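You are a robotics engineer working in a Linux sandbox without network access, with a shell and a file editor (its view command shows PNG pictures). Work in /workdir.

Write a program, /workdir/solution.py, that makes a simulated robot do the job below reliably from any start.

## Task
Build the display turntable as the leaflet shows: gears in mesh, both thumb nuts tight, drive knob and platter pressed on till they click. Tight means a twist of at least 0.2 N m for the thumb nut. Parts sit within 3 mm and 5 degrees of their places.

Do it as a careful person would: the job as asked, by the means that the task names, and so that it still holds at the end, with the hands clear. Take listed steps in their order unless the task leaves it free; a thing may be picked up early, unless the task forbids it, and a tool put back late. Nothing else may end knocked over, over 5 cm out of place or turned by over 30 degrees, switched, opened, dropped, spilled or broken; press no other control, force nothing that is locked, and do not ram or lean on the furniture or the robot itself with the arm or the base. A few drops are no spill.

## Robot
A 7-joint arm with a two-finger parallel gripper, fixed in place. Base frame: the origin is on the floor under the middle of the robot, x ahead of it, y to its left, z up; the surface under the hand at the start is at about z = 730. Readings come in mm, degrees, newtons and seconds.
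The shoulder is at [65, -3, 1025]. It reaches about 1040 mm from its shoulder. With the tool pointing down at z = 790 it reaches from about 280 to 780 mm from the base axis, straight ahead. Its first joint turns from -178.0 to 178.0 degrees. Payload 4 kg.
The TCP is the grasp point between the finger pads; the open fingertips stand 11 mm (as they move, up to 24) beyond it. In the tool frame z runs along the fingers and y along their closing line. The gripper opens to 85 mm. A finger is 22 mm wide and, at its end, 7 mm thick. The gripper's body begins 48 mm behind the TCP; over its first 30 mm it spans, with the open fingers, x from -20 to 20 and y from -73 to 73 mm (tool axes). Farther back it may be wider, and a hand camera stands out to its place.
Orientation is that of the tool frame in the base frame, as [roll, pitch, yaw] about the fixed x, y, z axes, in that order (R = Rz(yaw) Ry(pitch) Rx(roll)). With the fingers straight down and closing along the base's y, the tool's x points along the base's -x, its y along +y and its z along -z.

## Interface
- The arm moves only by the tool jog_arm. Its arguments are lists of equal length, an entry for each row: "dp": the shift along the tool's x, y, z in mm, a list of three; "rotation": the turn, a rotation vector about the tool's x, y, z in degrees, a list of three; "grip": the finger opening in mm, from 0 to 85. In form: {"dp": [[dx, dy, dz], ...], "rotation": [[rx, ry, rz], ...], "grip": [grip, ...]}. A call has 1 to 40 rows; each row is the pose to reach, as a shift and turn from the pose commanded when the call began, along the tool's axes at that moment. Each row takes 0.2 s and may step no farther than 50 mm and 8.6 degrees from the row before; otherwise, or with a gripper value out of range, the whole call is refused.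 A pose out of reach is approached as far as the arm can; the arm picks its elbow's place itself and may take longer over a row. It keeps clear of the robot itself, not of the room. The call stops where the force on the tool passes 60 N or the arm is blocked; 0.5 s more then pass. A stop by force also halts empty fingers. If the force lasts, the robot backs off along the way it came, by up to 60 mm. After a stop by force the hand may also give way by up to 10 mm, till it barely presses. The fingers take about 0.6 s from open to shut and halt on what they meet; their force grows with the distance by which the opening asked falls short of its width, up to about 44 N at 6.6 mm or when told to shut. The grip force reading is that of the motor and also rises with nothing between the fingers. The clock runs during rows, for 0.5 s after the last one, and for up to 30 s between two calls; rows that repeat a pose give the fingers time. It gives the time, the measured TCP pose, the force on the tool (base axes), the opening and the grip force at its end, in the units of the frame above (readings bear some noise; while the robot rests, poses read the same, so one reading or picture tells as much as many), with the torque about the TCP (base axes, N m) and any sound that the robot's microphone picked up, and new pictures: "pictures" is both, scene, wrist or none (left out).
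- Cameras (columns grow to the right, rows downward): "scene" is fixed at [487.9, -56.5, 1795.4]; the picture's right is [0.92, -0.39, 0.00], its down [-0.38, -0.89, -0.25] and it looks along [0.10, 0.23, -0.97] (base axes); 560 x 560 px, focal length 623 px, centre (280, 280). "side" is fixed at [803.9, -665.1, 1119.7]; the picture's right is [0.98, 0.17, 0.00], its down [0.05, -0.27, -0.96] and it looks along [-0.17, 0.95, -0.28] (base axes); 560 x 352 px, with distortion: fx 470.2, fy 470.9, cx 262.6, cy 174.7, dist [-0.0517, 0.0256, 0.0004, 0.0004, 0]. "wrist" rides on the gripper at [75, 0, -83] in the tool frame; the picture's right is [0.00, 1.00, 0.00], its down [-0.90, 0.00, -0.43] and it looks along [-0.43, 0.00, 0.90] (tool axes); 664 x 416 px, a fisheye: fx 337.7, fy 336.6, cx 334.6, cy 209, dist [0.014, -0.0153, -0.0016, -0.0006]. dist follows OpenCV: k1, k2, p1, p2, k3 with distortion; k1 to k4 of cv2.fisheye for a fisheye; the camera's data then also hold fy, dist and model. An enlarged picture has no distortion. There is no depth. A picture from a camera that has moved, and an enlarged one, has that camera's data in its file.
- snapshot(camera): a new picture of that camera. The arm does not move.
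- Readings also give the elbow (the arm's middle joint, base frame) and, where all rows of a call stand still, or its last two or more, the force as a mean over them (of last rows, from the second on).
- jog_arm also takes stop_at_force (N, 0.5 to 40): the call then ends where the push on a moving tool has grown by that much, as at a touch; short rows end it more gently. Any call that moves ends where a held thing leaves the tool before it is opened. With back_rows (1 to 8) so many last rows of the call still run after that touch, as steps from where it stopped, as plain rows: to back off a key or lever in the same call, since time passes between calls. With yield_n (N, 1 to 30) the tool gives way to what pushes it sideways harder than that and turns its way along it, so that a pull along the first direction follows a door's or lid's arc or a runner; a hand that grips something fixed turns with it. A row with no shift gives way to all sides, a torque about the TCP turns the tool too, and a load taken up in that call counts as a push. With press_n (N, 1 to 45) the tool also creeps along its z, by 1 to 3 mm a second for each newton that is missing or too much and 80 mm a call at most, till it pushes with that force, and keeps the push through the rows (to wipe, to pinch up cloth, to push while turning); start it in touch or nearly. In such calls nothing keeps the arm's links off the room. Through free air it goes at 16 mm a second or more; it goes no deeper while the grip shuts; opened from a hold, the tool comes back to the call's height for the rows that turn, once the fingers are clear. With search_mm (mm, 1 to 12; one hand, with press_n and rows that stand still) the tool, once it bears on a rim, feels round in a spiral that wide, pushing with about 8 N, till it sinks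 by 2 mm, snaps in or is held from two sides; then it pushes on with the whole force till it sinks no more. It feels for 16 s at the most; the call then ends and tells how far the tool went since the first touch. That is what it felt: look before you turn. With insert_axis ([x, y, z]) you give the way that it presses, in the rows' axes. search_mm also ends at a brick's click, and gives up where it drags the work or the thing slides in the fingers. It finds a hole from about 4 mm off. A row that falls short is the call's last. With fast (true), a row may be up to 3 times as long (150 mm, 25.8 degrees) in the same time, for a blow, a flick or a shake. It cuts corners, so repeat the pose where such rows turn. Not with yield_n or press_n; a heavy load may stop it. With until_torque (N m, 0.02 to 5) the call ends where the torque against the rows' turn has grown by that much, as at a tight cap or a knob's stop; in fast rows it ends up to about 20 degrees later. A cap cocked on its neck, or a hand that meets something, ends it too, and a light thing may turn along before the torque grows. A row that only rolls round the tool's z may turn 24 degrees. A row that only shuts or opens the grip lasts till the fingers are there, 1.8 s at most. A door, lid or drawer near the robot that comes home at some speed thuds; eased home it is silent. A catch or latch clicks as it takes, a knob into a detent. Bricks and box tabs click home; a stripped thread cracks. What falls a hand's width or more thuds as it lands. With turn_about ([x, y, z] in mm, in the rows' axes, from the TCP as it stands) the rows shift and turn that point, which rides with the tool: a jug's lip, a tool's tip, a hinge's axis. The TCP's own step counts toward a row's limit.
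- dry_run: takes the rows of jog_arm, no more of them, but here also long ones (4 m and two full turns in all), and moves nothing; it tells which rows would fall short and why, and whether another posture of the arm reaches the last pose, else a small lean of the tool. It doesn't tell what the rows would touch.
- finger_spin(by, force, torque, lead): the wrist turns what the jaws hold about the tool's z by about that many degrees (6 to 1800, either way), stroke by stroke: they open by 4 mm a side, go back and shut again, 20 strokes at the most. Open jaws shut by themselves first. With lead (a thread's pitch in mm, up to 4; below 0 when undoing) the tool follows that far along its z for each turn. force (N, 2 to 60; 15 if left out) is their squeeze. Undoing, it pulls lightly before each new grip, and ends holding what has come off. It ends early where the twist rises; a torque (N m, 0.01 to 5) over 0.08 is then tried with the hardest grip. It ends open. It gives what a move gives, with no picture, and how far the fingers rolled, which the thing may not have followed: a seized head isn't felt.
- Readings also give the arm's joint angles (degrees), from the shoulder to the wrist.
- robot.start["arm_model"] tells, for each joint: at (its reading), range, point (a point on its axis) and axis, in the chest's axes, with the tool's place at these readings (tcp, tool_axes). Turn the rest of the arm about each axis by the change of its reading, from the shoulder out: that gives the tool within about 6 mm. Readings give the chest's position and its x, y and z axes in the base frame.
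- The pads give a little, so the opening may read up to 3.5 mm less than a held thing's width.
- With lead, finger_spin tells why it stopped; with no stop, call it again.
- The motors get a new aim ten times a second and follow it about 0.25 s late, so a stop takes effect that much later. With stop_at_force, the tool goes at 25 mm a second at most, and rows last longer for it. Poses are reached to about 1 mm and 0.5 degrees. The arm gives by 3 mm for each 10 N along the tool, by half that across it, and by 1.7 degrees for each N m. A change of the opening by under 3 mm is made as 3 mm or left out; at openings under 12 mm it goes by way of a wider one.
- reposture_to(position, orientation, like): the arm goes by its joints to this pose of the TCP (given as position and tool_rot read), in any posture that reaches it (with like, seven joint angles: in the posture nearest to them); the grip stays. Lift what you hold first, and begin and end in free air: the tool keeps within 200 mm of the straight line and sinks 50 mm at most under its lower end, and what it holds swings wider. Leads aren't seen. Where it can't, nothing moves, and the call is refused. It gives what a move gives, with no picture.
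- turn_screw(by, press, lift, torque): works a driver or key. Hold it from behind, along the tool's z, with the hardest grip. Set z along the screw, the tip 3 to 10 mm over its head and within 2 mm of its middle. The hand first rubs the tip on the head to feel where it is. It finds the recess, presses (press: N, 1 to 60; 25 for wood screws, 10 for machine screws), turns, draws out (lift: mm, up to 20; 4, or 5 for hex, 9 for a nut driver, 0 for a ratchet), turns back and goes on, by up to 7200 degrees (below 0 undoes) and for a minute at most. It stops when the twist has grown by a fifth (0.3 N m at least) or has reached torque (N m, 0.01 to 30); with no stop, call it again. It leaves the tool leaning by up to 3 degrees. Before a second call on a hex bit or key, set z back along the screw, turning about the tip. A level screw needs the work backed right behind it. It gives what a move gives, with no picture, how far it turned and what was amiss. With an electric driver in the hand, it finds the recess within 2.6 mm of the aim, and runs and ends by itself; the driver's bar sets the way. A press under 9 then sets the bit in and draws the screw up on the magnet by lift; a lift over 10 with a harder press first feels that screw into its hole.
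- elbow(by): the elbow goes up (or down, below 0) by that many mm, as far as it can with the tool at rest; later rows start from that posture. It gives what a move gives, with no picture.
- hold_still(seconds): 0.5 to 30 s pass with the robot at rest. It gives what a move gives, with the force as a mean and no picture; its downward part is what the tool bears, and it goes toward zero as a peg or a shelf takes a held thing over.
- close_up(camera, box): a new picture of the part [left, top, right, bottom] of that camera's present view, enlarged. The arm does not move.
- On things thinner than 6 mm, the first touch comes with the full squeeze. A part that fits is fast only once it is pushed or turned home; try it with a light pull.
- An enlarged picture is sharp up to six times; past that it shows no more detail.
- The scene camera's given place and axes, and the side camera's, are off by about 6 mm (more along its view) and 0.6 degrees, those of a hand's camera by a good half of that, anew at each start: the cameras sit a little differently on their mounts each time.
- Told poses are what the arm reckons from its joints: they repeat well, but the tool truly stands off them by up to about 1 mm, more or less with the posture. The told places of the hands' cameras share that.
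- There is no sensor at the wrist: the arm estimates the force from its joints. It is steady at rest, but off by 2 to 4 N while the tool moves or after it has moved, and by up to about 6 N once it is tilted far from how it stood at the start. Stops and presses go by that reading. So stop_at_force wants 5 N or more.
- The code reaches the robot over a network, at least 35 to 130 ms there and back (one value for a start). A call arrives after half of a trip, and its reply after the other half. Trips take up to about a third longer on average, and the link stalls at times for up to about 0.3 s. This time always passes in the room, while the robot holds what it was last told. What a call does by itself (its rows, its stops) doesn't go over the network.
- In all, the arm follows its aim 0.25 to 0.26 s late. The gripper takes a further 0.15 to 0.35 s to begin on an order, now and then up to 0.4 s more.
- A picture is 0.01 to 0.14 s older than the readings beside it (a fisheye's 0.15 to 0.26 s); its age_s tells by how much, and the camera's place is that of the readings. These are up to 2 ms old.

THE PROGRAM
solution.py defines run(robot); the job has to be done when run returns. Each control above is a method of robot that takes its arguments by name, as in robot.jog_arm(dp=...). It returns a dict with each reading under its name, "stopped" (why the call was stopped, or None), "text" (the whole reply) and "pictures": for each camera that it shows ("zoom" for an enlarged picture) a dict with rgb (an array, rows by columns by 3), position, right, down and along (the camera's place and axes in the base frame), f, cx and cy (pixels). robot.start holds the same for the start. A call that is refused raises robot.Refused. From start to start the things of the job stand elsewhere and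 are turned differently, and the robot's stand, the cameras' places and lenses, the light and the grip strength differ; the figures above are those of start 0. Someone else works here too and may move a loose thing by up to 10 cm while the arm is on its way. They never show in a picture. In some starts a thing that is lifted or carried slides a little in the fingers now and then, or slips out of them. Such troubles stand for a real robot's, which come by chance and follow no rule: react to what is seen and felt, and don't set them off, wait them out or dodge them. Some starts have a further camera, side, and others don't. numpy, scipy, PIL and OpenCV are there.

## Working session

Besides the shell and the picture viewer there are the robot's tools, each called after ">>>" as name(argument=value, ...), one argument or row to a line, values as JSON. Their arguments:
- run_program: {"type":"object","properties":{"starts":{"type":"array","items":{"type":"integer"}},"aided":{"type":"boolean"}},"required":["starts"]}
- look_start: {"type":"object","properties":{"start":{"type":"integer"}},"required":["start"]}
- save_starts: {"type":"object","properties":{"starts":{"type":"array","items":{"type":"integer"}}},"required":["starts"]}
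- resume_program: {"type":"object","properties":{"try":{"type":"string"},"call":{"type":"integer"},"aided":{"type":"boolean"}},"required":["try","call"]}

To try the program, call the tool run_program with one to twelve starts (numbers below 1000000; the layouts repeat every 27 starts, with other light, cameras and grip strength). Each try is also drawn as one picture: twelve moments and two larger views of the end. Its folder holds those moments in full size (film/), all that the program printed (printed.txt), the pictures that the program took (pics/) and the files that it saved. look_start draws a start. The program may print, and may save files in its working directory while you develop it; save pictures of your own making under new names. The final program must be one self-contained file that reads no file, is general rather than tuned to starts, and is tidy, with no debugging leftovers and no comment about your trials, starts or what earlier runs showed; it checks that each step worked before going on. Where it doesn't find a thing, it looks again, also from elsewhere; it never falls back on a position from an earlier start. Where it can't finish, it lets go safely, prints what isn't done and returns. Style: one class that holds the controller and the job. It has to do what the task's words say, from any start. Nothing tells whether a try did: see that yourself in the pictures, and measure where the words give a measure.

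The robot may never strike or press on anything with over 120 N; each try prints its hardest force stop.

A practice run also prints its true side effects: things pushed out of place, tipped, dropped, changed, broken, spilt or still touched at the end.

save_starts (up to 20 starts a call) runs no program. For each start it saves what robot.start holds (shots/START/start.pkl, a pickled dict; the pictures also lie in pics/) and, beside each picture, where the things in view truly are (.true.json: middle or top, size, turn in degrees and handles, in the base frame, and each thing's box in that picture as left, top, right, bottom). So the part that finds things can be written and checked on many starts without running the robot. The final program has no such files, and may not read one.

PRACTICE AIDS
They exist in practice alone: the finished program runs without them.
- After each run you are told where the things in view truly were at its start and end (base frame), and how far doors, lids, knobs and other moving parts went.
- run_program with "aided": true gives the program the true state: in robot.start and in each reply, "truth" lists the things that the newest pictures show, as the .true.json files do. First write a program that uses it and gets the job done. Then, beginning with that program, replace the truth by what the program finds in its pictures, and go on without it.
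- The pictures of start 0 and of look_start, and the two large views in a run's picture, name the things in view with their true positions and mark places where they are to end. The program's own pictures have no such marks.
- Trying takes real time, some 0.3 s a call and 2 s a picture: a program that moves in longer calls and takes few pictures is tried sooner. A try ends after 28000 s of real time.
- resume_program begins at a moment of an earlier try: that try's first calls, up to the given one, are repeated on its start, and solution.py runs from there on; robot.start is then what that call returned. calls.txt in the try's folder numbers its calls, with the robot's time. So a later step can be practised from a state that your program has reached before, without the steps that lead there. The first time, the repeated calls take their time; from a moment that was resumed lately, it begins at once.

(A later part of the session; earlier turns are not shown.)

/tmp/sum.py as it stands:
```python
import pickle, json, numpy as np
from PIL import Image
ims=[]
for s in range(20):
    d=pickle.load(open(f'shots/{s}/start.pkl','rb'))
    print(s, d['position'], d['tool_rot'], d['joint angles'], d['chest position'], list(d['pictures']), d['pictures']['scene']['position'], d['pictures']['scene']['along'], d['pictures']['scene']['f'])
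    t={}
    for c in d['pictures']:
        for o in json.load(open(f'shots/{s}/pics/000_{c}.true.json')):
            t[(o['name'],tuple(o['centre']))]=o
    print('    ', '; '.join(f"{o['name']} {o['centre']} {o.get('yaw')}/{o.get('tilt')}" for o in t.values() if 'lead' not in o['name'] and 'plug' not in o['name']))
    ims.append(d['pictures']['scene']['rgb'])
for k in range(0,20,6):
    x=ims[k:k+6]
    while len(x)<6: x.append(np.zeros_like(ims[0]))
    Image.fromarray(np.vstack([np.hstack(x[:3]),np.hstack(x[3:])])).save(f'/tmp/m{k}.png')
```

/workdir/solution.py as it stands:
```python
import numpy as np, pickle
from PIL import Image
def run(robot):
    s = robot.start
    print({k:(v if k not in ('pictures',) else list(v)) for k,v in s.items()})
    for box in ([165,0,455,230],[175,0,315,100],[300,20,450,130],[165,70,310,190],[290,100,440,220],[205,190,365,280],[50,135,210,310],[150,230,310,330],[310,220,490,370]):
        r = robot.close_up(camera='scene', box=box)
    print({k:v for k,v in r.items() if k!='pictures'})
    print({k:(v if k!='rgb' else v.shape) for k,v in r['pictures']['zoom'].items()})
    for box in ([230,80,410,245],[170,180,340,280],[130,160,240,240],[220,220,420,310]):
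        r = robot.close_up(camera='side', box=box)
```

```bash
cd /workdir; sed -i "s/true.json')):/true.json'))['things']:/" /tmp/sum.py; python3 /tmp/sum.py
```

```text
0 [274.9, 382.6, 998.7] [179.9, 0.0, -180.0] [60.9, 20.1, 0.6, 90.7, -0.3, 69.1, 119.7] [-0.1, 0.2, 1024.8] ['scene', 'wrist', 'side'] [ 487.9  -56.5 1795.4] [ 0.0984  0.2332 -0.9674] 623.1
     turntable base [647.0, 270.0, 760.0] 150.0/0; red gear [456.0, 512.0, 754.0] 70.0/0; yellow gear [363.0, 398.0, 742.0] -141.0/0; white gear [487.0, 425.0, 754.0] -141.0/0; bridge bar [527.0, 237.0, 736.0] -45.0/0; spacer [290.0, 426.0, 743.0] -159.0/0; spacer [447.0, 372.0, 743.0] 82.0/0; model mount [721.0, 92.0, 765.0] 86.0/0; thumb nut [414.0, 263.0, 738.0] 11.0/0; thumb nut [641.0, 88.0, 738.0] -140.0/0; drive knob [779.0, 5.0, 742.0] -111.0/6; platter [887.0, 126.0, 743.0] 170.0/0
1 [88.7, 450.7, 1052.4] [-180.0, 0.1, -179.9] [84.7, 19.9, -2.4, 80.9, 0.9, 79.2, 93.0] [-0.1, 0.1, 1024.8] ['scene', 'wrist', 'side'] [ 273.1  247.  1754.7] [ 0.1592  0.108  -0.9813] 655.3
     turntable base [529.0, 418.0, 760.0] 134.0/0; red gear [208.0, 521.0, 754.0] 60.0/0; yellow gear [364.0, 698.0, 742.0] -113.0/0; white gear [366.0, 547.0, 754.0] 24.0/0; bridge bar [434.0, 352.0, 736.0] -40.0/0; spacer [304.0, 465.0, 743.0] -72.0/0; spacer [286.0, 564.0, 743.0] -30.0/0; model mount [665.0, 308.0, 765.0] 40.0/0; thumb nut [737.0, 294.0, 738.0] 176.0/0; thumb nut [537.0, 234.0, 738.0] 47.0/0; drive knob [619.0, 78.0, 742.0] -156.0/0; platter [630.0, 205.0, 743.0] -47.0/0
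2 [541.4, 47.0, 980.0] [-180.0, 0.0, -180.0] [-25.2, 36.8, -53.7, 82.6, 29.9, 75.6, 149.6] [-0.1, 0.0, 1024.9] ['scene', 'wrist', 'side'] [ 134.9   73.2 1755.8] [ 0.2696  0.1563 -0.9502] 585.8
     turntable base [451.0, 238.0, 760.0] -42.0/0; red gear [280.0, 261.0, 754.0] 110.0/0; yellow gear [299.0, 155.0, 742.0] 120.0/0; white gear [278.0, 421.0, 754.0] -72.0/0; bridge bar [408.0, 158.0, 736.0] -45.0/0; spacer [210.0, 360.0, 743.0] -171.0/0; spacer [382.0, 563.0, 743.0] 134.0/0; model mount [754.0, 155.0, 765.0] 93.0/0; thumb nut [513.0, 38.0, 738.0] 23.0/0; thumb nut [618.0, -97.0, 736.0] 8.0/0; drive knob [584.0, -1.0, 742.0] 101.0/0; platter [693.0, 58.0, 743.0] -119.0/0; leaflet [597.0, 377.0, 865.0] -45.0/0
3 [402.6, 116.0, 1012.3] [180.0, 0.0, 179.9] [-33.5, 23.8, -72.1, 100.9, 23.7, 72.8, 135.6] [0.0, 0.0, 1024.9] ['scene', 'wrist', 'side'] [ 230.6  313.4 1719. ] [ 0.258   0.0728 -0.9634] 637.4
     turntable base [595.0, 405.0, 760.0] -36.0/0; red gear [485.0, 664.0, 754.0] 180.0/0; yellow gear [345.0, 473.0, 742.0] 42.0/0; white gear [424.0, 333.0, 754.0] 64.0/0; bridge bar [527.0, 332.0, 736.0] -45.0/0; spacer [423.0, 487.0, 743.0] -68.0/0; spacer [378.0, 422.0, 743.0] -131.0/0; model mount [875.0, 305.0, 765.0] 152.0/0; thumb nut [559.0, 224.0, 738.0] 163.0/0; thumb nut [659.0, 231.0, 738.0] 45.0/0; drive knob [612.0, 171.0, 742.0] -83.0/0; platter [815.0, 205.0, 743.0] -137.0/0
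4 [370.2, 272.9, 1029.6] [179.9, 0.0, -179.9] [32.6, 16.0, -11.2, 91.1, 3.2, 73.1, 135.7] [-0.0, 0.0, 1024.8] ['scene', 'wrist', 'side'] [ 666.2  135.4 1772. ] [-2.314e-01 -1.000e-04 -9.729e-01] 576.8
     turntable base [516.0, 141.0, 760.0] -85.0/0; red gear [436.0, 382.0, 754.0] 170.0/0; yellow gear [377.0, 494.0, 741.0] -52.0/4; white gear [572.0, 405.0, 754.0] -67.0/0; bridge bar [384.0, 172.0, 736.0] 79.0/0; spacer [342.0, 401.0, 743.0] 50.0/0; spacer [486.0, 431.0, 743.0] -116.0/0; model mount [500.0, -167.0, 765.0] 159.0/0; thumb nut [617.0, -192.0, 738.0] 152.0/0; thumb nut [682.0, -142.0, 738.0] 156.0/0; drive knob [406.0, -81.0, 742.0] -129.0/0; platter [510.0, -72.0, 743.0] -87.0/0; leaflet [688.0, 112.0, 865.0] -91.0/0
5 [437.5, 55.5, 1060.6] [-180.0, 0.0, 179.9] [-41.0, 23.4, -70.8, 90.9, 22.3, 81.6, 148.3] [0.1, 0.1, 1024.8] ['scene', 'wrist', 'side'] [  55.8  155.8 2075.2] [ 0.2839  0.1154 -0.9519] 769.3
     turntable base [522.0, 347.0, 760.0] -40.0/0; red gear [409.0, 575.0, 754.0] -14.0/0; yellow gear [296.0, 299.0, 742.0] 69.0/0; white gear [234.0, 423.0, 754.0] 162.0/0; bridge bar [445.0, 276.0, 736.0] -41.0/0; spacer [392.0, 460.0, 743.0] -150.0/0; spacer [343.0, 594.0, 743.0] 103.0/0; model mount [895.0, 285.0, 765.0] 57.0/0; thumb nut [594.0, 180.0, 738.0] -132.0/0; thumb nut [792.0, 81.0, 738.0] -41.0/8; drive knob [419.0, 199.0, 742.0] 44.0/0; platter [647.0, 70.0, 743.0] -50.0/0
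6 [291.5, 356.1, 1017.9] [-180.0, 0.0, -180.0] [56.1, 17.5, -0.9, 90.8, 0.3, 71.6, 122.9] [-0.1, 0.1, 1024.8] ['scene', 'wrist', 'side'] [ 394.6  -50.6 1750.2] [ 0.1149  0.2482 -0.9619] 586.2
     turntable base [601.0, 340.0, 760.0] -41.0/0; red gear [323.0, 507.0, 754.0] 88.0/0; yellow gear [490.0, 666.0, 742.0] 177.0/0; white gear [395.0, 444.0, 754.0] 77.0/0; bridge bar [539.0, 256.0, 736.0] 130.0/0; spacer [415.0, 251.0, 743.0] 125.0/0; spacer [387.0, 337.0, 743.0] 77.0/0; model mount [941.0, 225.0, 765.0] 49.0/0; thumb nut [647.0, 133.0, 738.0] 74.0/0; thumb nut [719.0, 6.0, 738.0] -14.0/0; drive knob [773.0, 81.0, 742.0] 82.0/0; platter [747.0, 196.0, 743.0] -45.0/0
7 [263.7, 340.3, 1052.7] [-180.0, 0.0, -180.0] [58.6, 12.5, -0.3, 91.1, 0.1, 76.4, 121.1] [0.0, 0.1, 1025.0] ['scene', 'wrist', 'side'] [ 406.7  248.  1797.8] [ 0.0378  0.0243 -0.999 ] 492.6
     turntable base [592.0, 338.0, 760.0] -43.0/0; red gear [491.0, 489.0, 754.0] 17.0/0; yellow gear [305.0, 471.0, 742.0] 28.0/0; white gear [467.0, 680.0, 754.0] -173.0/0; bridge bar [483.0, 324.0, 736.0] 136.0/0; spacer [302.0, 394.0, 743.0] -24.0/0; spacer [344.0, 407.0, 743.0] 155.0/0; model mount [632.0, 159.0, 765.0] 22.0/0; thumb nut [667.0, 97.0, 738.0] 99.0/0; thumb nut [648.0, 31.0, 738.0] -36.0/0; drive knob [471.0, 226.0, 742.0] -163.0/0; platter [788.0, 124.0, 743.0] -43.0/0
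8 [469.1, 273.7, 1043.7] [180.0, 0.0, 180.0] [23.3, 26.9, -17.2, 73.2, 7.8, 81.1, 140.1] [0.0, -0.1, 1024.8] ['scene', 'wrist', 'side'] [ 536.8  408.5 2184.3] [-0.0378 -0.063  -0.9973] 769.3
     turntable base [534.0, 401.0, 760.0] -43.0/0; red gear [434.0, 756.0, 754.0] 96.0/0; yellow gear [266.0, 390.0, 742.0] 48.0/0; white gear [366.0, 551.0, 754.0] 135.0/0; bridge bar [402.0, 367.0, 736.0] 121.0/0; spacer [278.0, 578.0, 743.0] -32.0/0; spacer [239.0, 463.0, 743.0] 63.0/0; model mount [737.0, 264.0, 765.0] 54.0/0; thumb nut [811.0, 389.0, 738.0] 177.0/0; thumb nut [533.0, 213.0, 738.0] 33.0/0; drive knob [648.0, 253.0, 742.0] 150.0/0; platter [709.0, 77.0, 743.0] 147.0/2; leaflet [618.0, 564.0, 865.0] -47.0/0
9 [511.0, -185.1, 1021.4] [-180.0, 0.0, -180.0] [1.6, 28.4, 39.5, 79.0, -18.0, 78.9, -142.1] [0.0, -0.1, 1024.7] ['scene', 'wrist', 'side'] [ 767.1  282.2 2114.6] [-0.1575 -0.146  -0.9767] 691.4
     turntable base [616.0, 44.0, 760.0] -89.0/0; red gear [646.0, 374.0, 754.0] 159.0/0; yellow gear [640.0, 272.0, 742.0] 116.0/0; white gear [502.0, 261.0, 754.0] -60.0/0; bridge bar [500.0, 54.0, 736.0] 101.0/0; spacer [461.0, 339.0, 743.0] 21.0/0; spacer [572.0, 388.0, 743.0] -104.0/13; model mount [762.0, -290.0, 765.0] 66.0/0; thumb nut [706.0, -223.0, 738.0] 49.0/0; thumb nut [662.0, -298.0, 738.0] 56.0/12; drive knob [488.0, -235.0, 742.0] -153.0/0; platter [607.0, -181.0, 743.0] -103.0/0; leaflet [789.0, 45.0, 865.0] -90.0/0
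10 [416.2, 195.8, 1016.6] [-180.0, 0.0, 180.0] [-0.3, 19.5, -39.6, 93.3, 13.0, 71.8, 138.3] [0.1, 0.1, 1024.8] ['scene', 'wrist', 'side'] [ 464.5  561.8 1711.4] [-0.0074 -0.3268 -0.9451] 537.4
     turntable base [540.0, 268.0, 760.0] 135.0/0; red gear [434.0, 621.0, 754.0] -60.0/0; yellow gear [391.0, 209.0, 742.0] -151.0/0; white gear [359.0, 390.0, 754.0] 73.0/0; bridge bar [492.0, 205.0, 736.0] -44.0/0; spacer [253.0, 313.0, 741.0] 171.0/0; spacer [375.0, 573.0, 743.0] -16.0/10; model mount [727.0, 17.0, 765.0] -40.0/0; thumb nut [642.0, -31.0, 738.0] 97.0/0; thumb nut [650.0, 89.0, 738.0] -81.0/0; drive knob [613.0, 34.0, 742.0] 72.0/0; platter [762.0, 129.0, 743.0] -48.0/0; leaflet [636.0, 420.0, 865.0] -46.0/0
11 [475.6, 263.3, 1034.2] [-180.0, 0.0, -180.0] [18.9, 27.6, -22.2, 74.6, 10.2, 79.7, 139.4] [0.0, 0.0, 1024.7] ['scene', 'wrist', 'side'] [ 223.8 -135.5 2051.5] [ 0.1743  0.33   -0.9277] 725.3
     turntable base [502.0, 348.0, 760.0] -49.0/0; red gear [327.0, 634.0, 754.0] -40.0/0; yellow gear [187.0, 437.0, 742.0] -11.0/0; white gear [289.0, 461.0, 754.0] 158.0/0; bridge bar [458.0, 224.0, 736.0] -40.0/0; spacer [359.0, 428.0, 743.0] -55.0/0; spacer [257.0, 556.0, 743.0] 109.0/0; model mount [816.0, 317.0, 765.0] 51.0/0; thumb nut [551.0, 96.0, 738.0] 79.0/0; thumb nut [617.0, 187.0, 738.0] -99.0/0; drive knob [881.0, 263.0, 742.0] -114.0/0; platter [737.0, 102.0, 743.0] 117.0/2; leaflet [599.0, 505.0, 865.0] -42.0/0
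12 [420.4, 309.8, 986.0] [180.0, 0.0, 180.0] [34.2, 25.9, -9.5, 84.7, 4.4, 69.7, 135.6] [0.0, 0.0, 1024.7] ['scene', 'wrist', 'side'] [ 402.5 -219.6 2050.5] [ 0.1106  0.3574 -0.9274] 769.3
     turntable base [565.0, 283.0, 760.0] -35.0/0; red gear [288.0, 368.0, 754.0] -134.0/0; yellow gear [340.0, 440.0, 742.0] 150.0/0; white gear [461.0, 570.0, 754.0] 92.0/0; bridge bar [468.0, 215.0, 736.0] -46.0/0; spacer [413.0, 195.0, 743.0] 129.0/0; spacer [348.0, 356.0, 743.0] 2.0/0; model mount [690.0, 27.0, 765.0] -9.0/0; thumb nut [667.0, -52.0, 738.0] 59.0/0; thumb nut [470.0, 99.0, 738.0] 30.0/8; drive knob [598.0, 85.0, 742.0] 102.0/0; platter [744.0, 125.0, 743.0] -39.0/0; leaflet [710.0, 407.0, 865.0] -45.0/0
13 [407.0, 111.8, 1067.9] [180.0, 0.1, 180.0] [-29.6, 15.6, -60.6, 92.7, 13.7, 79.7, 147.4] [0.2, 0.1, 1024.9] ['scene', 'wrist', 'side'] [ 229.   237.9 1760.7] [ 0.1662  0.1286 -0.9777] 640.1
     turntable base [471.0, 437.0, 760.0] -50.0/0; red gear [346.0, 624.0, 754.0] 75.0/0; yellow gear [343.0, 332.0, 742.0] -137.0/0; white gear [257.0, 543.0, 754.0] 151.0/0; bridge bar [417.0, 352.0, 736.0] -40.0/0; spacer [316.0, 673.0, 743.0] 100.0/0; spacer [395.0, 585.0, 743.0] -139.0/0; model mount [604.0, 129.0, 765.0] 160.0/0; thumb nut [577.0, 295.0, 738.0] 83.0/0; thumb nut [528.0, 245.0, 738.0] 106.0/0; drive knob [631.0, 327.0, 742.0] -76.0/0; platter [713.0, 206.0, 743.0] 122.0/0
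14 [331.8, 318.1, 1066.4] [180.0, 0.0, -179.9] [48.6, 15.0, -0.9, 85.1, 0.2, 79.9, 130.5] [0.0, 0.1, 1024.8] ['scene', 'wrist', 'side'] [ 571.5  374.6 1787.9] [-0.1563 -0.1349 -0.9785] 581.3
     turntable base [520.0, 315.0, 760.0] -55.0/0; red gear [304.0, 334.0, 754.0] 136.0/0; yellow gear [349.0, 252.0, 742.0] -84.0/0; white gear [315.0, 426.0, 754.0] 58.0/0; bridge bar [456.0, 237.0, 736.0] -45.0/0; spacer [385.0, 510.0, 743.0] 112.0/0; spacer [207.0, 463.0, 743.0] -164.0/0; model mount [629.0, -3.0, 765.0] -91.0/0; thumb nut [636.0, 151.0, 738.0] -37.0/0; thumb nut [463.0, 154.0, 738.0] -58.0/0; drive knob [844.0, 228.0, 742.0] 101.0/0; platter [767.0, 128.0, 743.0] -111.0/0; leaflet [654.0, 441.0, 865.0] -44.0/0
15 [167.1, 424.5, 1033.5] [-180.0, 0.0, 179.9] [75.4, 18.5, -0.4, 86.3, 0.1, 75.1, 104.2] [0.0, -0.0, 1024.7] ['scene', 'wrist', 'side'] [ 377.3  -20.7 1814.2] [ 0.1415  0.2786 -0.9499] 597.7
     turntable base [543.0, 359.0, 760.0] -50.0/0; red gear [207.0, 482.0, 753.0] -134.0/5; yellow gear [337.0, 513.0, 742.0] 82.0/0; white gear [327.0, 361.0, 754.0] -82.0/0; bridge bar [491.0, 272.0, 736.0] -45.0/0; spacer [390.0, 305.0, 743.0] 17.0/0; spacer [381.0, 554.0, 743.0] 32.0/0; model mount [735.0, 174.0, 765.0] 30.0/0; thumb nut [682.0, 101.0, 738.0] -74.0/0; thumb nut [766.0, 100.0, 738.0] -154.0/0; drive knob [587.0, 124.0, 742.0] 116.0/0; platter [884.0, 180.0, 743.0] 135.0/2
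16 [494.3, -84.0, 1037.5] [-180.0, 0.0, 179.9] [16.6, 21.4, 40.3, 85.9, -14.0, 77.8, -155.3] [-0.0, -0.2, 1024.9] ['scene', 'wrist', 'side'] [ 280.3   63.3 1766. ] [ 0.1999  0.1878 -0.9616] 630.4
     turntable base [604.0, 336.0, 760.0] -39.0/0; red gear [272.0, 453.0, 754.0] -47.0/0; yellow gear [329.0, 590.0, 742.0] -39.0/0; white gear [367.0, 468.0, 754.0] 156.0/0; bridge bar [505.0, 258.0, 736.0] -58.0/0; spacer [518.0, 636.0, 743.0] 22.0/0; spacer [311.0, 376.0, 743.0] 138.0/0; model mount [904.0, 279.0, 765.0] -177.0/0; thumb nut [610.0, 97.0, 738.0] 100.0/0; thumb nut [682.0, 181.0, 738.0] -52.0/0; drive knob [634.0, 154.0, 742.0] -111.0/0; platter [816.0, 123.0, 743.0] 80.0/0
17 [403.7, 363.5, 982.3] [180.0, 0.1, -179.9] [46.8, 28.7, 0.5, 80.2, -0.2, 71.0, 133.8] [0.0, -0.1, 1024.8] ['scene', 'wrist', 'side'] [ 315.4  -68.8 1740.1] [ 0.2446  0.2606 -0.934 ] 650.8
     turntable base [643.0, 283.0, 760.0] -45.0/0; red gear [457.0, 344.0, 754.0] 158.0/0; yellow gear [433.0, 567.0, 741.0] -96.0/4; white gear [346.0, 377.0, 754.0] 156.0/0; bridge bar [562.0, 196.0, 736.0] -47.0/0; spacer [473.0, 404.0, 743.0] 177.0/0; spacer [515.0, 434.0, 743.0] 89.0/0; model mount [708.0, 98.0, 765.0] 23.0/0; thumb nut [546.0, 139.0, 738.0] 113.0/0; thumb nut [729.0, -15.0, 738.0] 92.0/0; drive knob [799.0, -49.0, 742.0] -48.0/5; platter [831.0, 65.0, 743.0] -150.0/0; leaflet [762.0, 421.0, 865.0] -47.0/0
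18 [193.9, 416.7, 1009.7] [180.0, 0.1, 180.0] [68.6, 19.7, -4.8, 89.4, 1.8, 70.9, 106.3] [0.0, -0.0, 1024.9] ['scene', 'wrist', 'side'] [ 467.5   49.1 1819.8] [ 0.0727  0.2316 -0.9701] 517.5
     turntable base [587.0, 412.0, 760.0] -45.0/0; red gear [393.0, 432.0, 754.0] 133.0/0; yellow gear [415.0, 504.0, 742.0] 38.0/0; white gear [401.0, 624.0, 754.0] 3.0/0; bridge bar [537.0, 300.0, 736.0] 116.0/0; spacer [552.0, 703.0, 743.0] -110.0/0; spacer [389.0, 362.0, 743.0] 64.0/0; model mount [1004.0, 295.0, 765.0] -100.0/6; thumb nut [606.0, 136.0, 738.0] -101.0/0; thumb nut [674.0, 105.0, 738.0] -52.0/0; drive knob [723.0, 57.0, 742.0] -76.0/0; platter [757.0, 189.0, 743.0] -28.0/0
19 [450.2, 91.9, 1080.1] [-180.0, 0.0, -180.0] [-33.2, 26.8, -72.5, 84.6, 25.6, 87.0, 141.2] [-0.0, 0.0, 1024.8] ['scene', 'wrist', 'side'] [ 259.2  232.4 1730.5] [ 0.2834  0.177  -0.9425] 617.7
     turntable base [557.0, 427.0, 760.0] -35.0/0; red gear [254.0, 545.0, 754.0] 170.0/0; yellow gear [434.0, 612.0, 742.0] -130.0/0; white gear [345.0, 592.0, 754.0] 39.0/0; bridge bar [478.0, 336.0, 736.0] -49.0/0; spacer [471.0, 252.0, 743.0] -153.0/0; spacer [404.0, 536.0, 743.0] 82.0/0; model mount [889.0, 331.0, 765.0] 3.0/0; thumb nut [604.0, 168.0, 738.0] -98.0/0; thumb nut [830.0, 315.0, 738.0] 40.0/0; drive knob [668.0, 143.0, 742.0] 11.0/0; platter [723.0, 242.0, 743.0] -31.0/0
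```

View /tmp/m0.png

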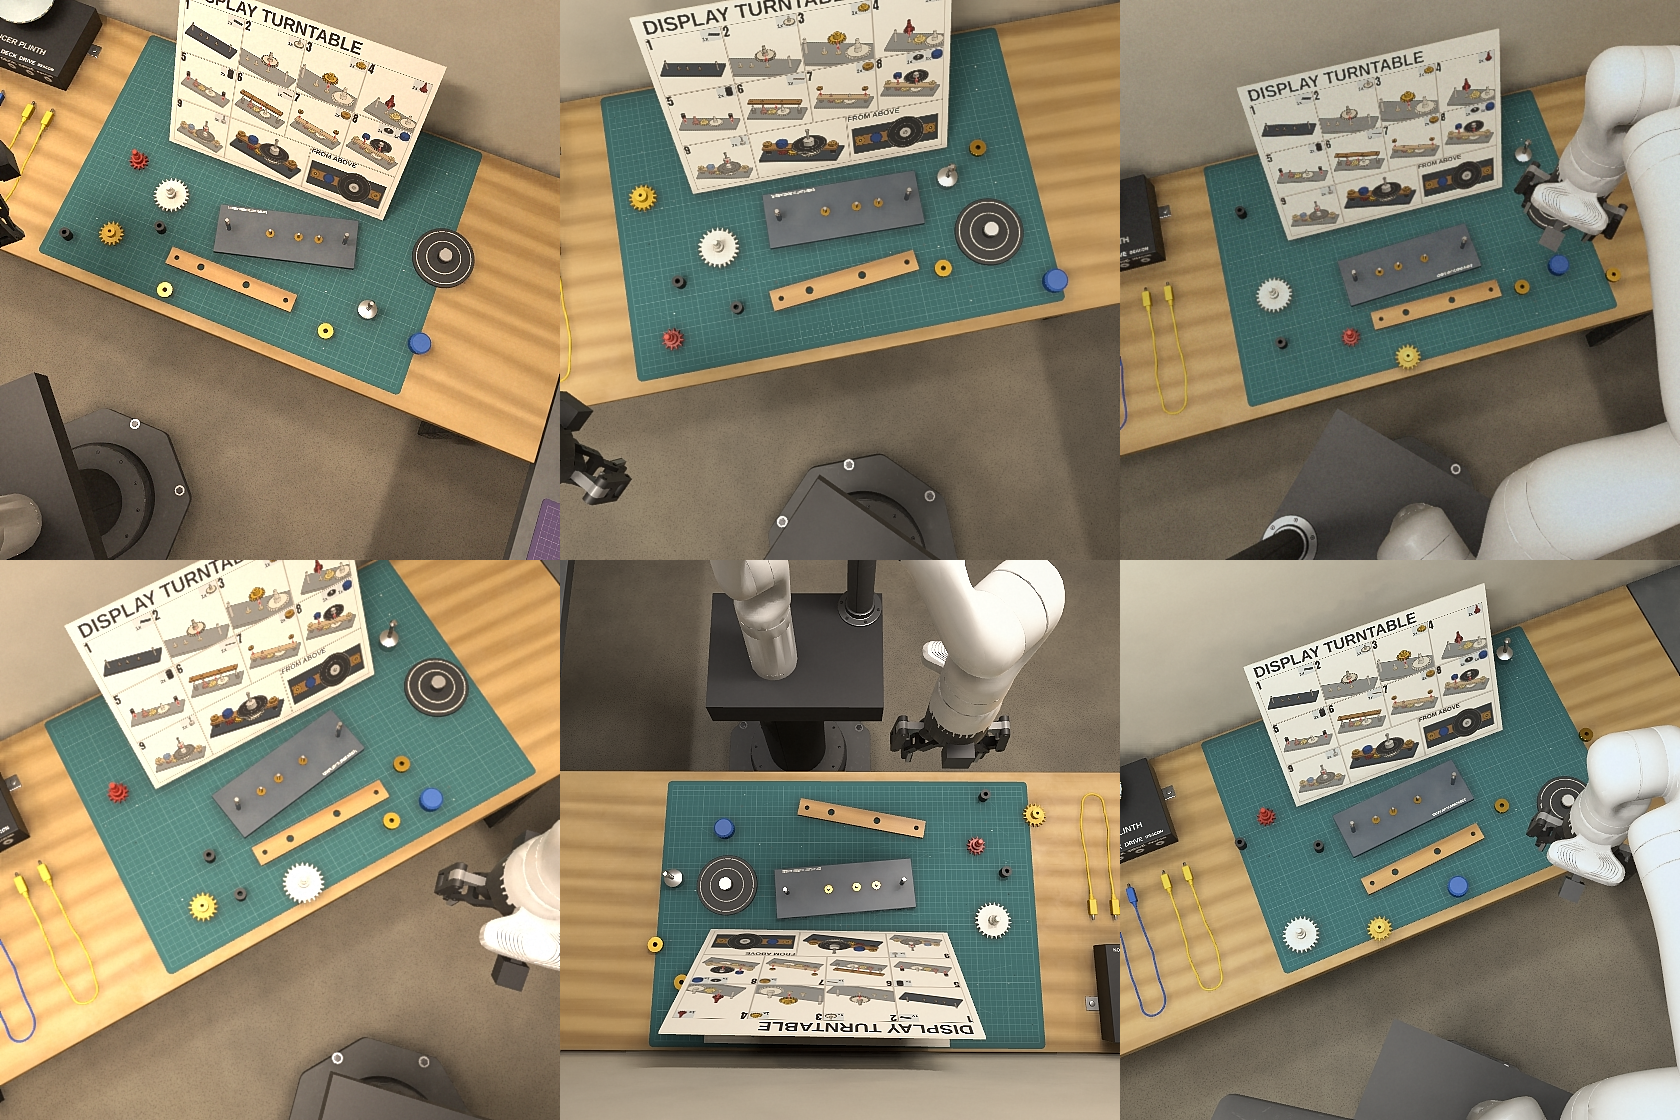

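View /tmp/m6.png

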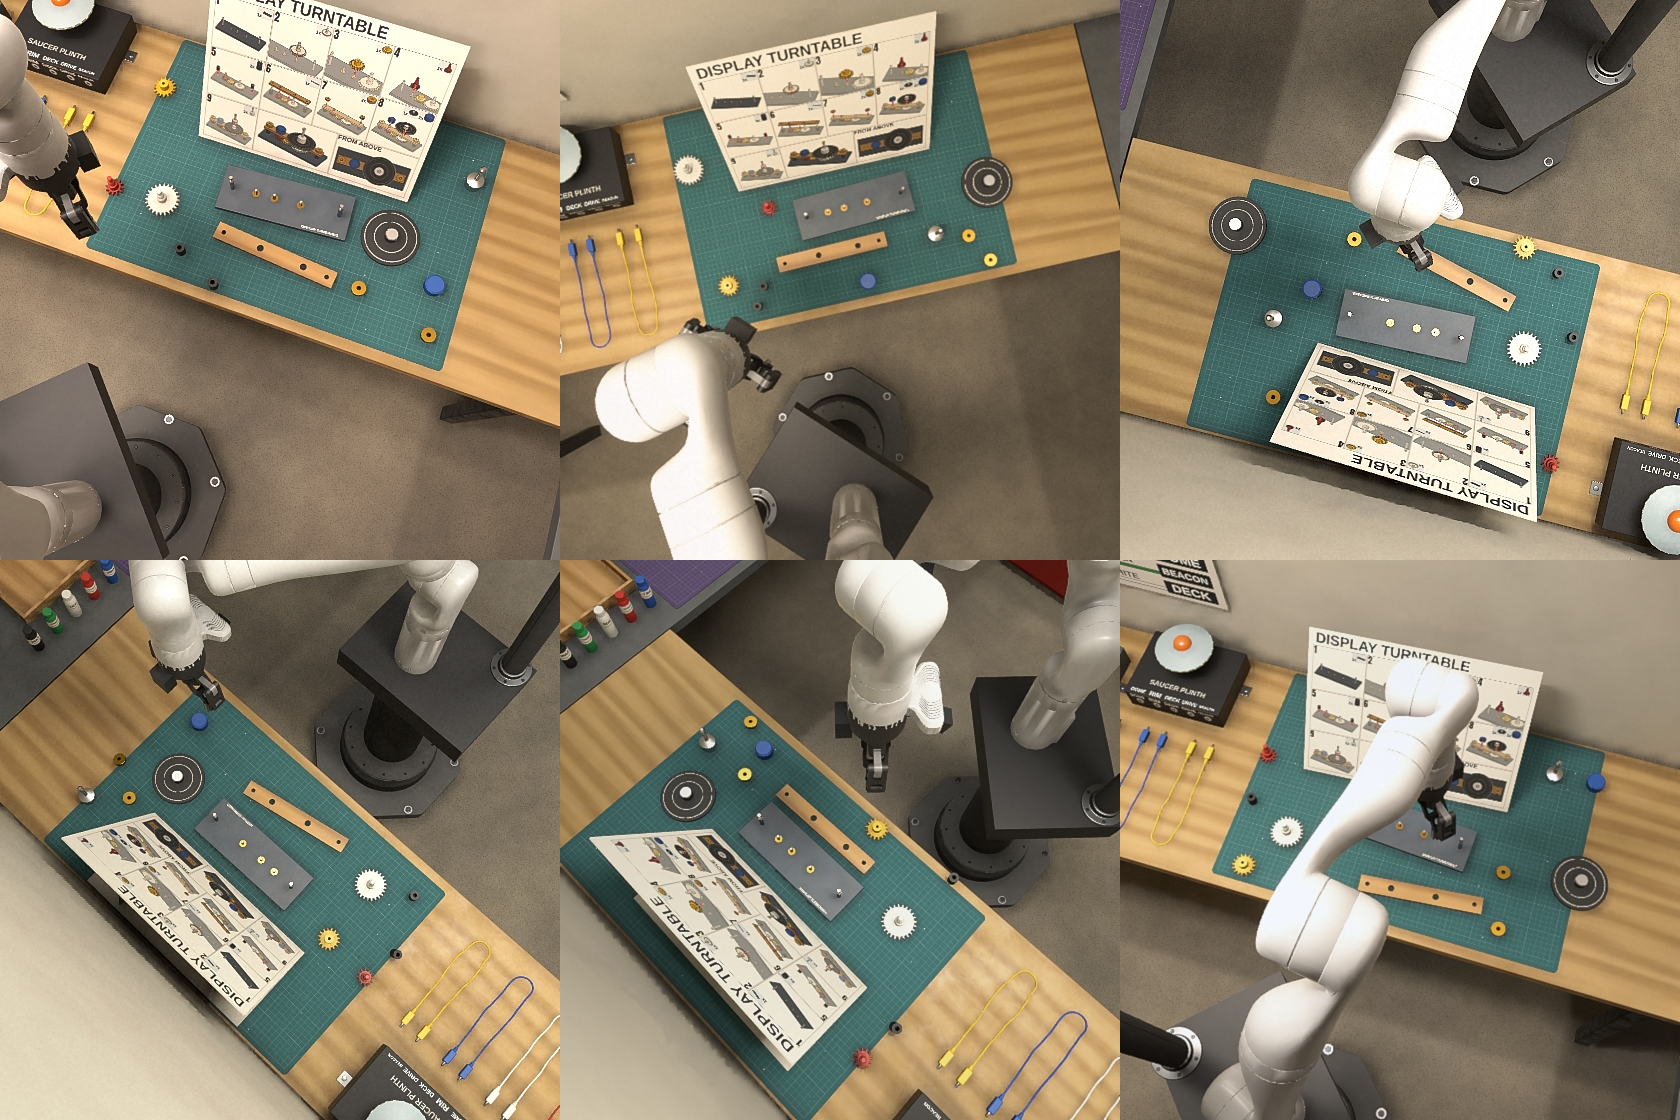

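View /tmp/m12.png

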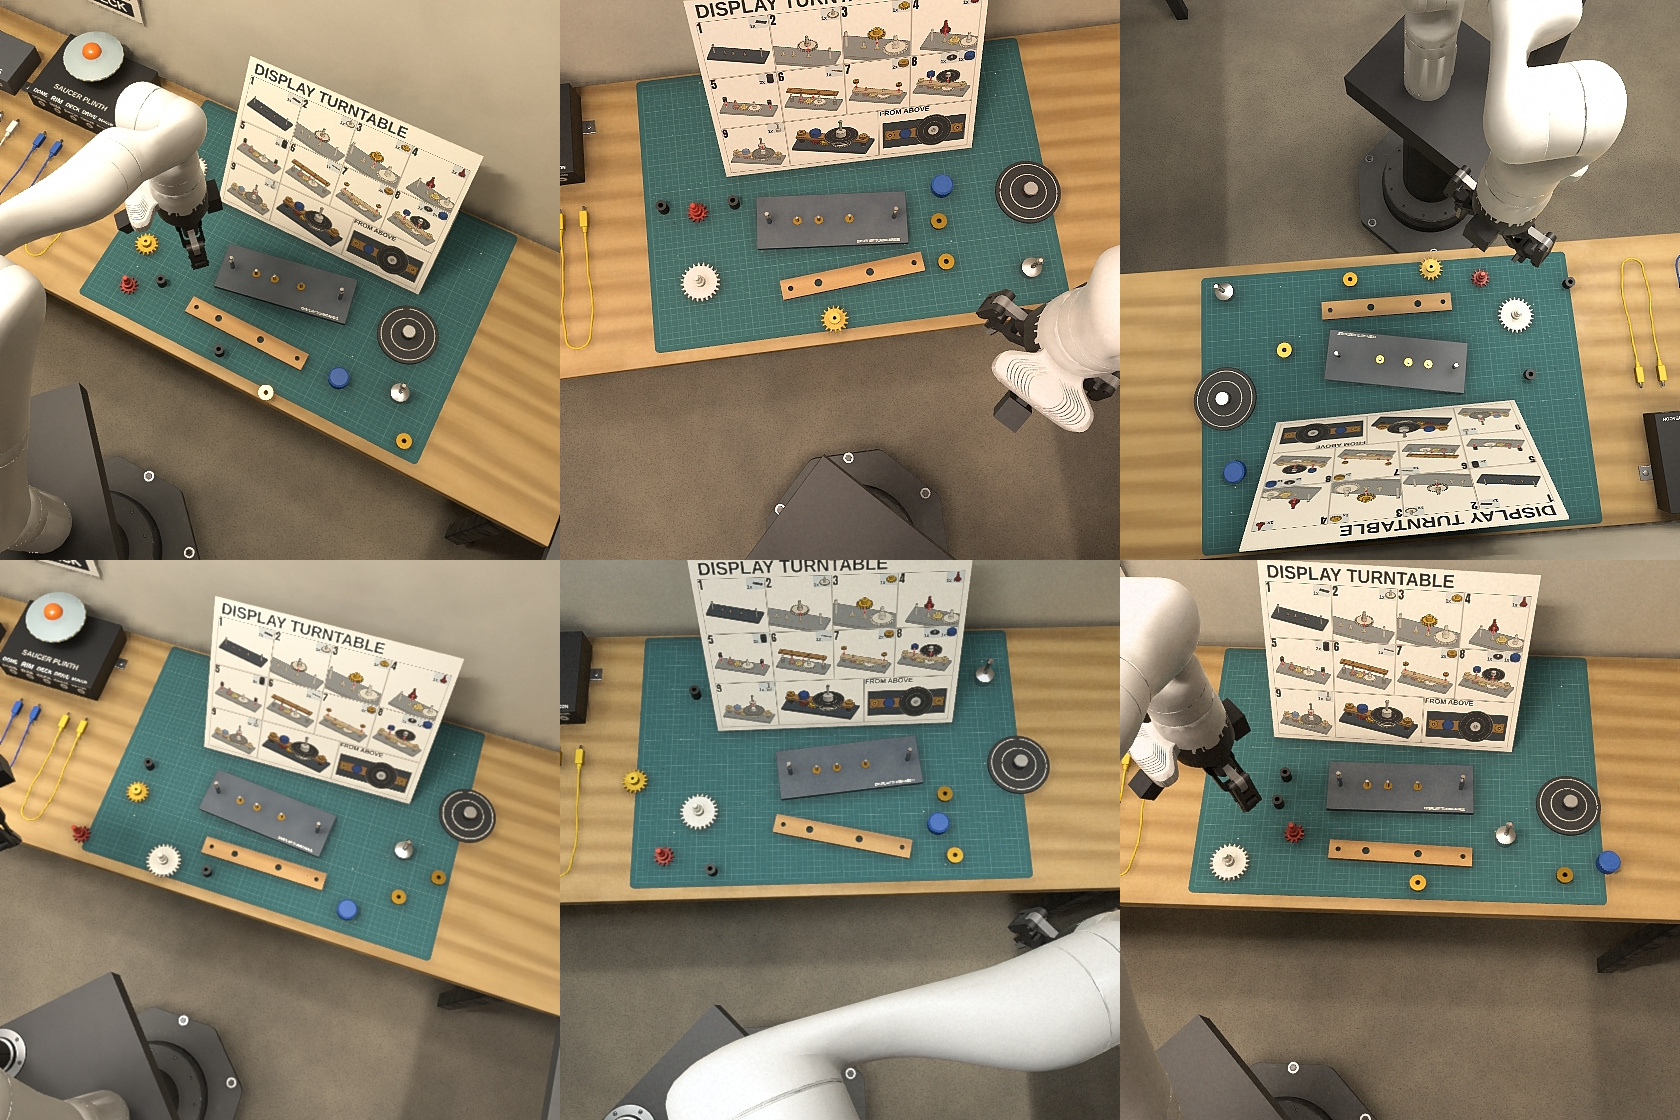

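```bash
mkdir -p /workdir/dev; cd /workdir; cat > dev/common.py <<'EOF'
import numpy as np, pickle, cv2
from scipy.spatial.transform import Rotation as Rot
DOWN = np.diag([-1.0, 1.0, -1.0])
def rz(a): return Rot.from_euler('z', a, degrees=True).as_matrix()
def ry(a): return Rot.from_euler('y', a, degrees=True).as_matrix()
def tool(yaw, tilt=0.0): return rz(yaw) @ ry(-tilt) @ DOWN
def bearing(p): return np.degrees(np.arctan2(p[1], p[0]-60))
def project(cam, P):
    P = np.atleast_2d(P) - np.asarray(cam['position'])
    x, y, z = P @ cam['right'], P @ cam['down'], P @ cam['along']
    if cam.get('model') == 'fisheye':
        r = np.hypot(x, y); th = np.arctan2(r, z); k = cam['dist']
        d = th*(1+k[0]*th**2+k[1]*th**4+k[2]*th**6+k[3]*th**8)/np.maximum(r,1e-9)
        return np.c_[cam['f']*x*d+cam['cx'], cam['fy']*y*d+cam['cy']]
    return np.c_[cam['f']*x/z+cam['cx'], cam.get('fy',cam['f'])*y/z+cam['cy']]
class Arm:
    def __init__(s, robot):
        s.r = robot; s.take(robot.start); s.grip = 85.0; s.log=[]
    def take(s, r):
        s.last = r
        s.p = np.array(r['position']); s.R = Rot.from_euler('xyz', r['tool_rot'], degrees=True).as_matrix()
        return r
    def go(s, p=None, R=None, grip=None, step=40, turn=8, hold=0, **kw):
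        p = s.p if p is None else np.asarray(p, float); R = s.R if R is None else R
        if grip is not None: s.grip = grip
        d = s.R.T @ (p - s.p); w = Rot.from_matrix(s.R.T @ R).as_rotvec(degrees=True)
        n = int(max(1, np.ceil(np.linalg.norm(d)/step), np.ceil(np.linalg.norm(w)/turn)))
        f = list(np.arange(1, n+1)/n) + [1.0]*hold
        r = s.r.jog_arm(dp=[(d*t).tolist() for t in f], rotation=[(w*t).tolist() for t in f], grip=[s.grip]*len(f), **kw)
        s.take(r)
        print('go', np.round(p,1), '->', r['position'], r['tool_rot'], 'F', r['force'], 'T', r['torque'], 'open', r['opening'], r['grasp_force'], 'q', r['joint angles'], 't', r['clock'], r['stopped'] or '')
        extra=[l for l in r['text'].split('\n') if l.split(':')[0] not in ('clock','position','tool_rot','force','torque','opening','grasp_force','joint angles','elbow','chest position','chest axes')]
        if extra: print('    ', extra)
        return r
    def zoom(s, P, half):
        cam = s.r.snapshot(camera='wrist')['pictures']['wrist']
        u = project(cam, P)[0]
        d = np.linalg.norm(np.asarray(P)-cam['position']); h = half*cam['f']/d
        box=[int(u[0]-h*1.6), int(u[1]-h), int(u[0]+h*1.6), int(u[1]+h)]
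        r = s.r.close_up(camera='wrist', box=box)
        z = r['pictures']['zoom']
        print('zoom', box, r['text'], {k:(v if k!='rgb' else v.shape) for k,v in z.items()})
        return z
EOF
cat > dev/e1.py <<'EOF'
def run(robot):
    a = Arm(robot)
    T = {}
    for o in robot.start['truth']: T.setdefault(o['name'], o)
    for name,h,tilt in [('spacer',18,0),('yellow gear',30,0),('red gear',30,0),('white gear',42,0),('thumb nut',20,0),('bridge bar',80,0),('turntable base',85,0),('model mount',40,0),('drive knob',25,10),('platter',60,30)]:
        c = np.array(T[name]['centre'])
        yaw = bearing(c)
        R = tool(yaw, tilt)
        dist = 140 if h>50 else 70
        p = c - R[:,2]*dist
        p[2]=max(p[2], 815)
        a.go([a.p[0],a.p[1],900])
        a.go([p[0],p[1],900], R)
        a.go(p, R, hold=1)
        a.go(p, R, hold=1)
        a.zoom(c, h)
        if name=='turntable base':
            e=rz(150)[:,0]
            for x in (-100,-50,-20,25,100):
                a.zoom(c+e*x, 30)
EOF
cat dev/common.py dev/e1.py > solution.py
```

```text
(no output)
```

>>> run_program(
  starts=[0],
  aided=true,
)

```text
start 0: the program ran to its end; ended at 51 s after 70 calls; force stops 0; side effects: none; picture: runs/003_start0/film.png
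truly, at the start (base frame, mm): turntable base middle [647.0, 270.0, 760.0], turned 150.0 degrees; red gear middle [456.0, 512.0, 754.0], turned 70.0 degrees; yellow gear middle [363.0, 398.0, 742.0], turned -141.0 degrees; white gear middle [487.0, 425.0, 754.0], turned -141.0 degrees; bridge bar middle [527.0, 237.0, 736.0], turned -45.0 degrees; spacer middle [290.0, 426.0, 743.0], turned -159.0 degrees; spacer middle [447.0, 372.0, 743.0], turned 82.0 degrees; model mount middle [721.0, 92.0, 765.0], turned 86.0 degrees; thumb nut middle [414.0, 263.0, 738.0], turned 11.0 degrees; thumb nut middle [641.0, 88.0, 738.0], turned -140.0 degrees; drive knob middle [779.0, 5.0, 742.0], turned -111.0 degrees; platter middle [887.0, 126.0, 743.0], turned 170.0 degrees; yellow lead middle [227.0, 587.0, 732.0]; yellow plug middle [328.0, 660.0, 736.0], turned -45.0 degrees; yellow plug middle [299.0, 688.0, 736.0], turned -45.0 degrees; blue lead middle [152.0, 661.0, 732.0]
truly, at the end (base frame, mm): turntable base middle [647.0, 270.0, 760.0], turned 150.0 degrees; red gear middle [456.0, 512.0, 754.0], turned 70.0 degrees; yellow gear middle [363.0, 398.0, 742.0], turned -141.0 degrees; white gear middle [487.0, 425.0, 754.0], turned -141.0 degrees; bridge bar middle [527.0, 237.0, 736.0], turned -45.0 degrees; spacer middle [290.0, 426.0, 743.0], turned -159.0 degrees; spacer middle [447.0, 372.0, 743.0], turned 82.0 degrees; model mount middle [721.0, 92.0, 765.0], turned 86.0 degrees; thumb nut middle [414.0, 263.0, 738.0], turned 11.0 degrees; thumb nut middle [641.0, 88.0, 738.0], turned -140.0 degrees; drive knob middle [779.0, 5.0, 742.0], turned -111.0 degrees; platter middle [887.0, 126.0, 743.0], turned 170.0 degrees; leaflet middle [738.0, 448.0,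 865.0], turned -45.0 degrees; black polish bottle middle [1074.0, -156.0, 767.0], turned -135.0 degrees; green polish bottle middle [1034.0, -196.0, 767.0], turned -135.0 degrees; white polish bottle middle [995.0, -235.0, 767.0], turned -135.0 degrees
n 85.2 0.0 q [2.0, 59.0, -20.2, 39.4, 17.4, 83.5, 173.3] t 41.1 
     ["joints allow a turn about the tool's z of: [360.0, 0.0]"]
go [766.8   4.9 900. ] -> [767.2, 4.9, 900.1] [179.9, 9.9, 180.0] F [1.3, -2.8, 0.3] T [0.29, 0.26, 0.08] open 85.2 0.0 q [-6.2, 56.7, -19.5, 45.2, 17.7, 70.2, 172.0] t 42.2 
     ["joints allow a turn about the tool's z of: [360.0, -10.0]"]
go [766.8   4.9 815. ] -> [767.1, 4.5, 814.3] [-179.9, 10.1, -179.6] F [0.9, -1.1, -0.4] T [0.06, 0.18, 0.1] open 85.2 0.1 q [-6.7, 61.0, -18.7, 52.4, 19.4, 59.0, 170.4] t 43.6 
     ["joints allow a turn about the tool's z of: [360.0, -10.0]"]
go [766.8   4.9 815. ] -> [767.5, 4.9, 815.4] [-179.9, 10.1, -179.6] F [0.9, -1.5, -0.6] T [0.07, 0.13, 0.08] open 85.2 0.0 q [-6.7, 60.9, -18.8, 52.3, 19.4, 59.0, 170.4] t 44.5 
     ["joints allow a turn about the tool's z of: [360.0, -10.0]"]
zoom [257, 158, 412, 255] 4.18 times; it has an f, cx and cy of its own {'position': array([678.7,   4.3, 884. ]), 'right': array([-0.0082,  1.    , -0.0019]), 'down': array([0.814 , 0.0079, 0.581 ]), 'along': array([ 0.581 ,  0.0032, -0.814 ]), 'f': 1411.4, 'cx': 332.2, 'cy': 342.9, 'age_s': 0.232, 'rgb': (664, 664, 3)}
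go [767.5   4.9 900. ] -> [766.4, 5.1, 899.3] [-179.9, 10.0, -179.6] F [-1.2, 0.2, 1.5] T [-0.17, 0.03, 0.07] open 85.2 0.0 q [-5.9, 56.3, -18.5, 46.0, 16.9, 69.5, 172.5] t 45.8 
     ["joints allow a turn about the tool's z of: [360.0, -10.0]"]
go [817.8 115.5 900. ] -> [817.9, 114.3, 900.6] [179.8, 30.0, -171.4] F [0.1, -1.0, 0.2] T [-0.02, 0.05, 0.03] open 85.2 0.0 q [-1.0, 52.3, -21.1, 62.6, 26.1, 38.8, 164.4] t 47.9 
     ["joints allow a turn about the tool's z of: [360.0, -20.0]"]
go [817.8 115.5 864.2] -> [817.6, 116.0, 864.4] [179.8, 30.0, -171.4] F [-1.1, 0.0, -0.1] T [-0.16, -0.12, 0.03] open 85.2 0.0 q [-0.5, 54.5, -19.8, 64.9, 27.4, 34.3, 162.6] t 49.6 
     ["joints allow a turn about the tool's z of: [360.0, -30.0]"]
go [817.8 115.5 864.2] -> [818.4, 115.5, 864.3] [-179.9, 30.3, -171.3] F [-1.2, -0.7, -0.4] T [-0.21, -0.21, 0.03] open 85.2 0.1 q [-0.3, 54.4, -19.5, 65.2, 27.7, 33.7, 162.3] t 50.6 
     ["joints allow a turn about the tool's z of: [360.0, -30.0]"]
zoom [196, 81, 472, 254] 2.16 times; it has an f, cx and cy of its own {'position': array([712.3,  99.8, 897.4]), 'right': array([-0.1527,  0.9883, -0.0018]), 'down': array([0.5559, 0.0873, 0.8266]), 'along': array([ 0.8171,  0.1252, -0.5628]), 'f': 728.5, 'cx': 333.5, 'cy': 434.4, 'age_s': 0.223, 'rgb': (664, 664, 3)}
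```

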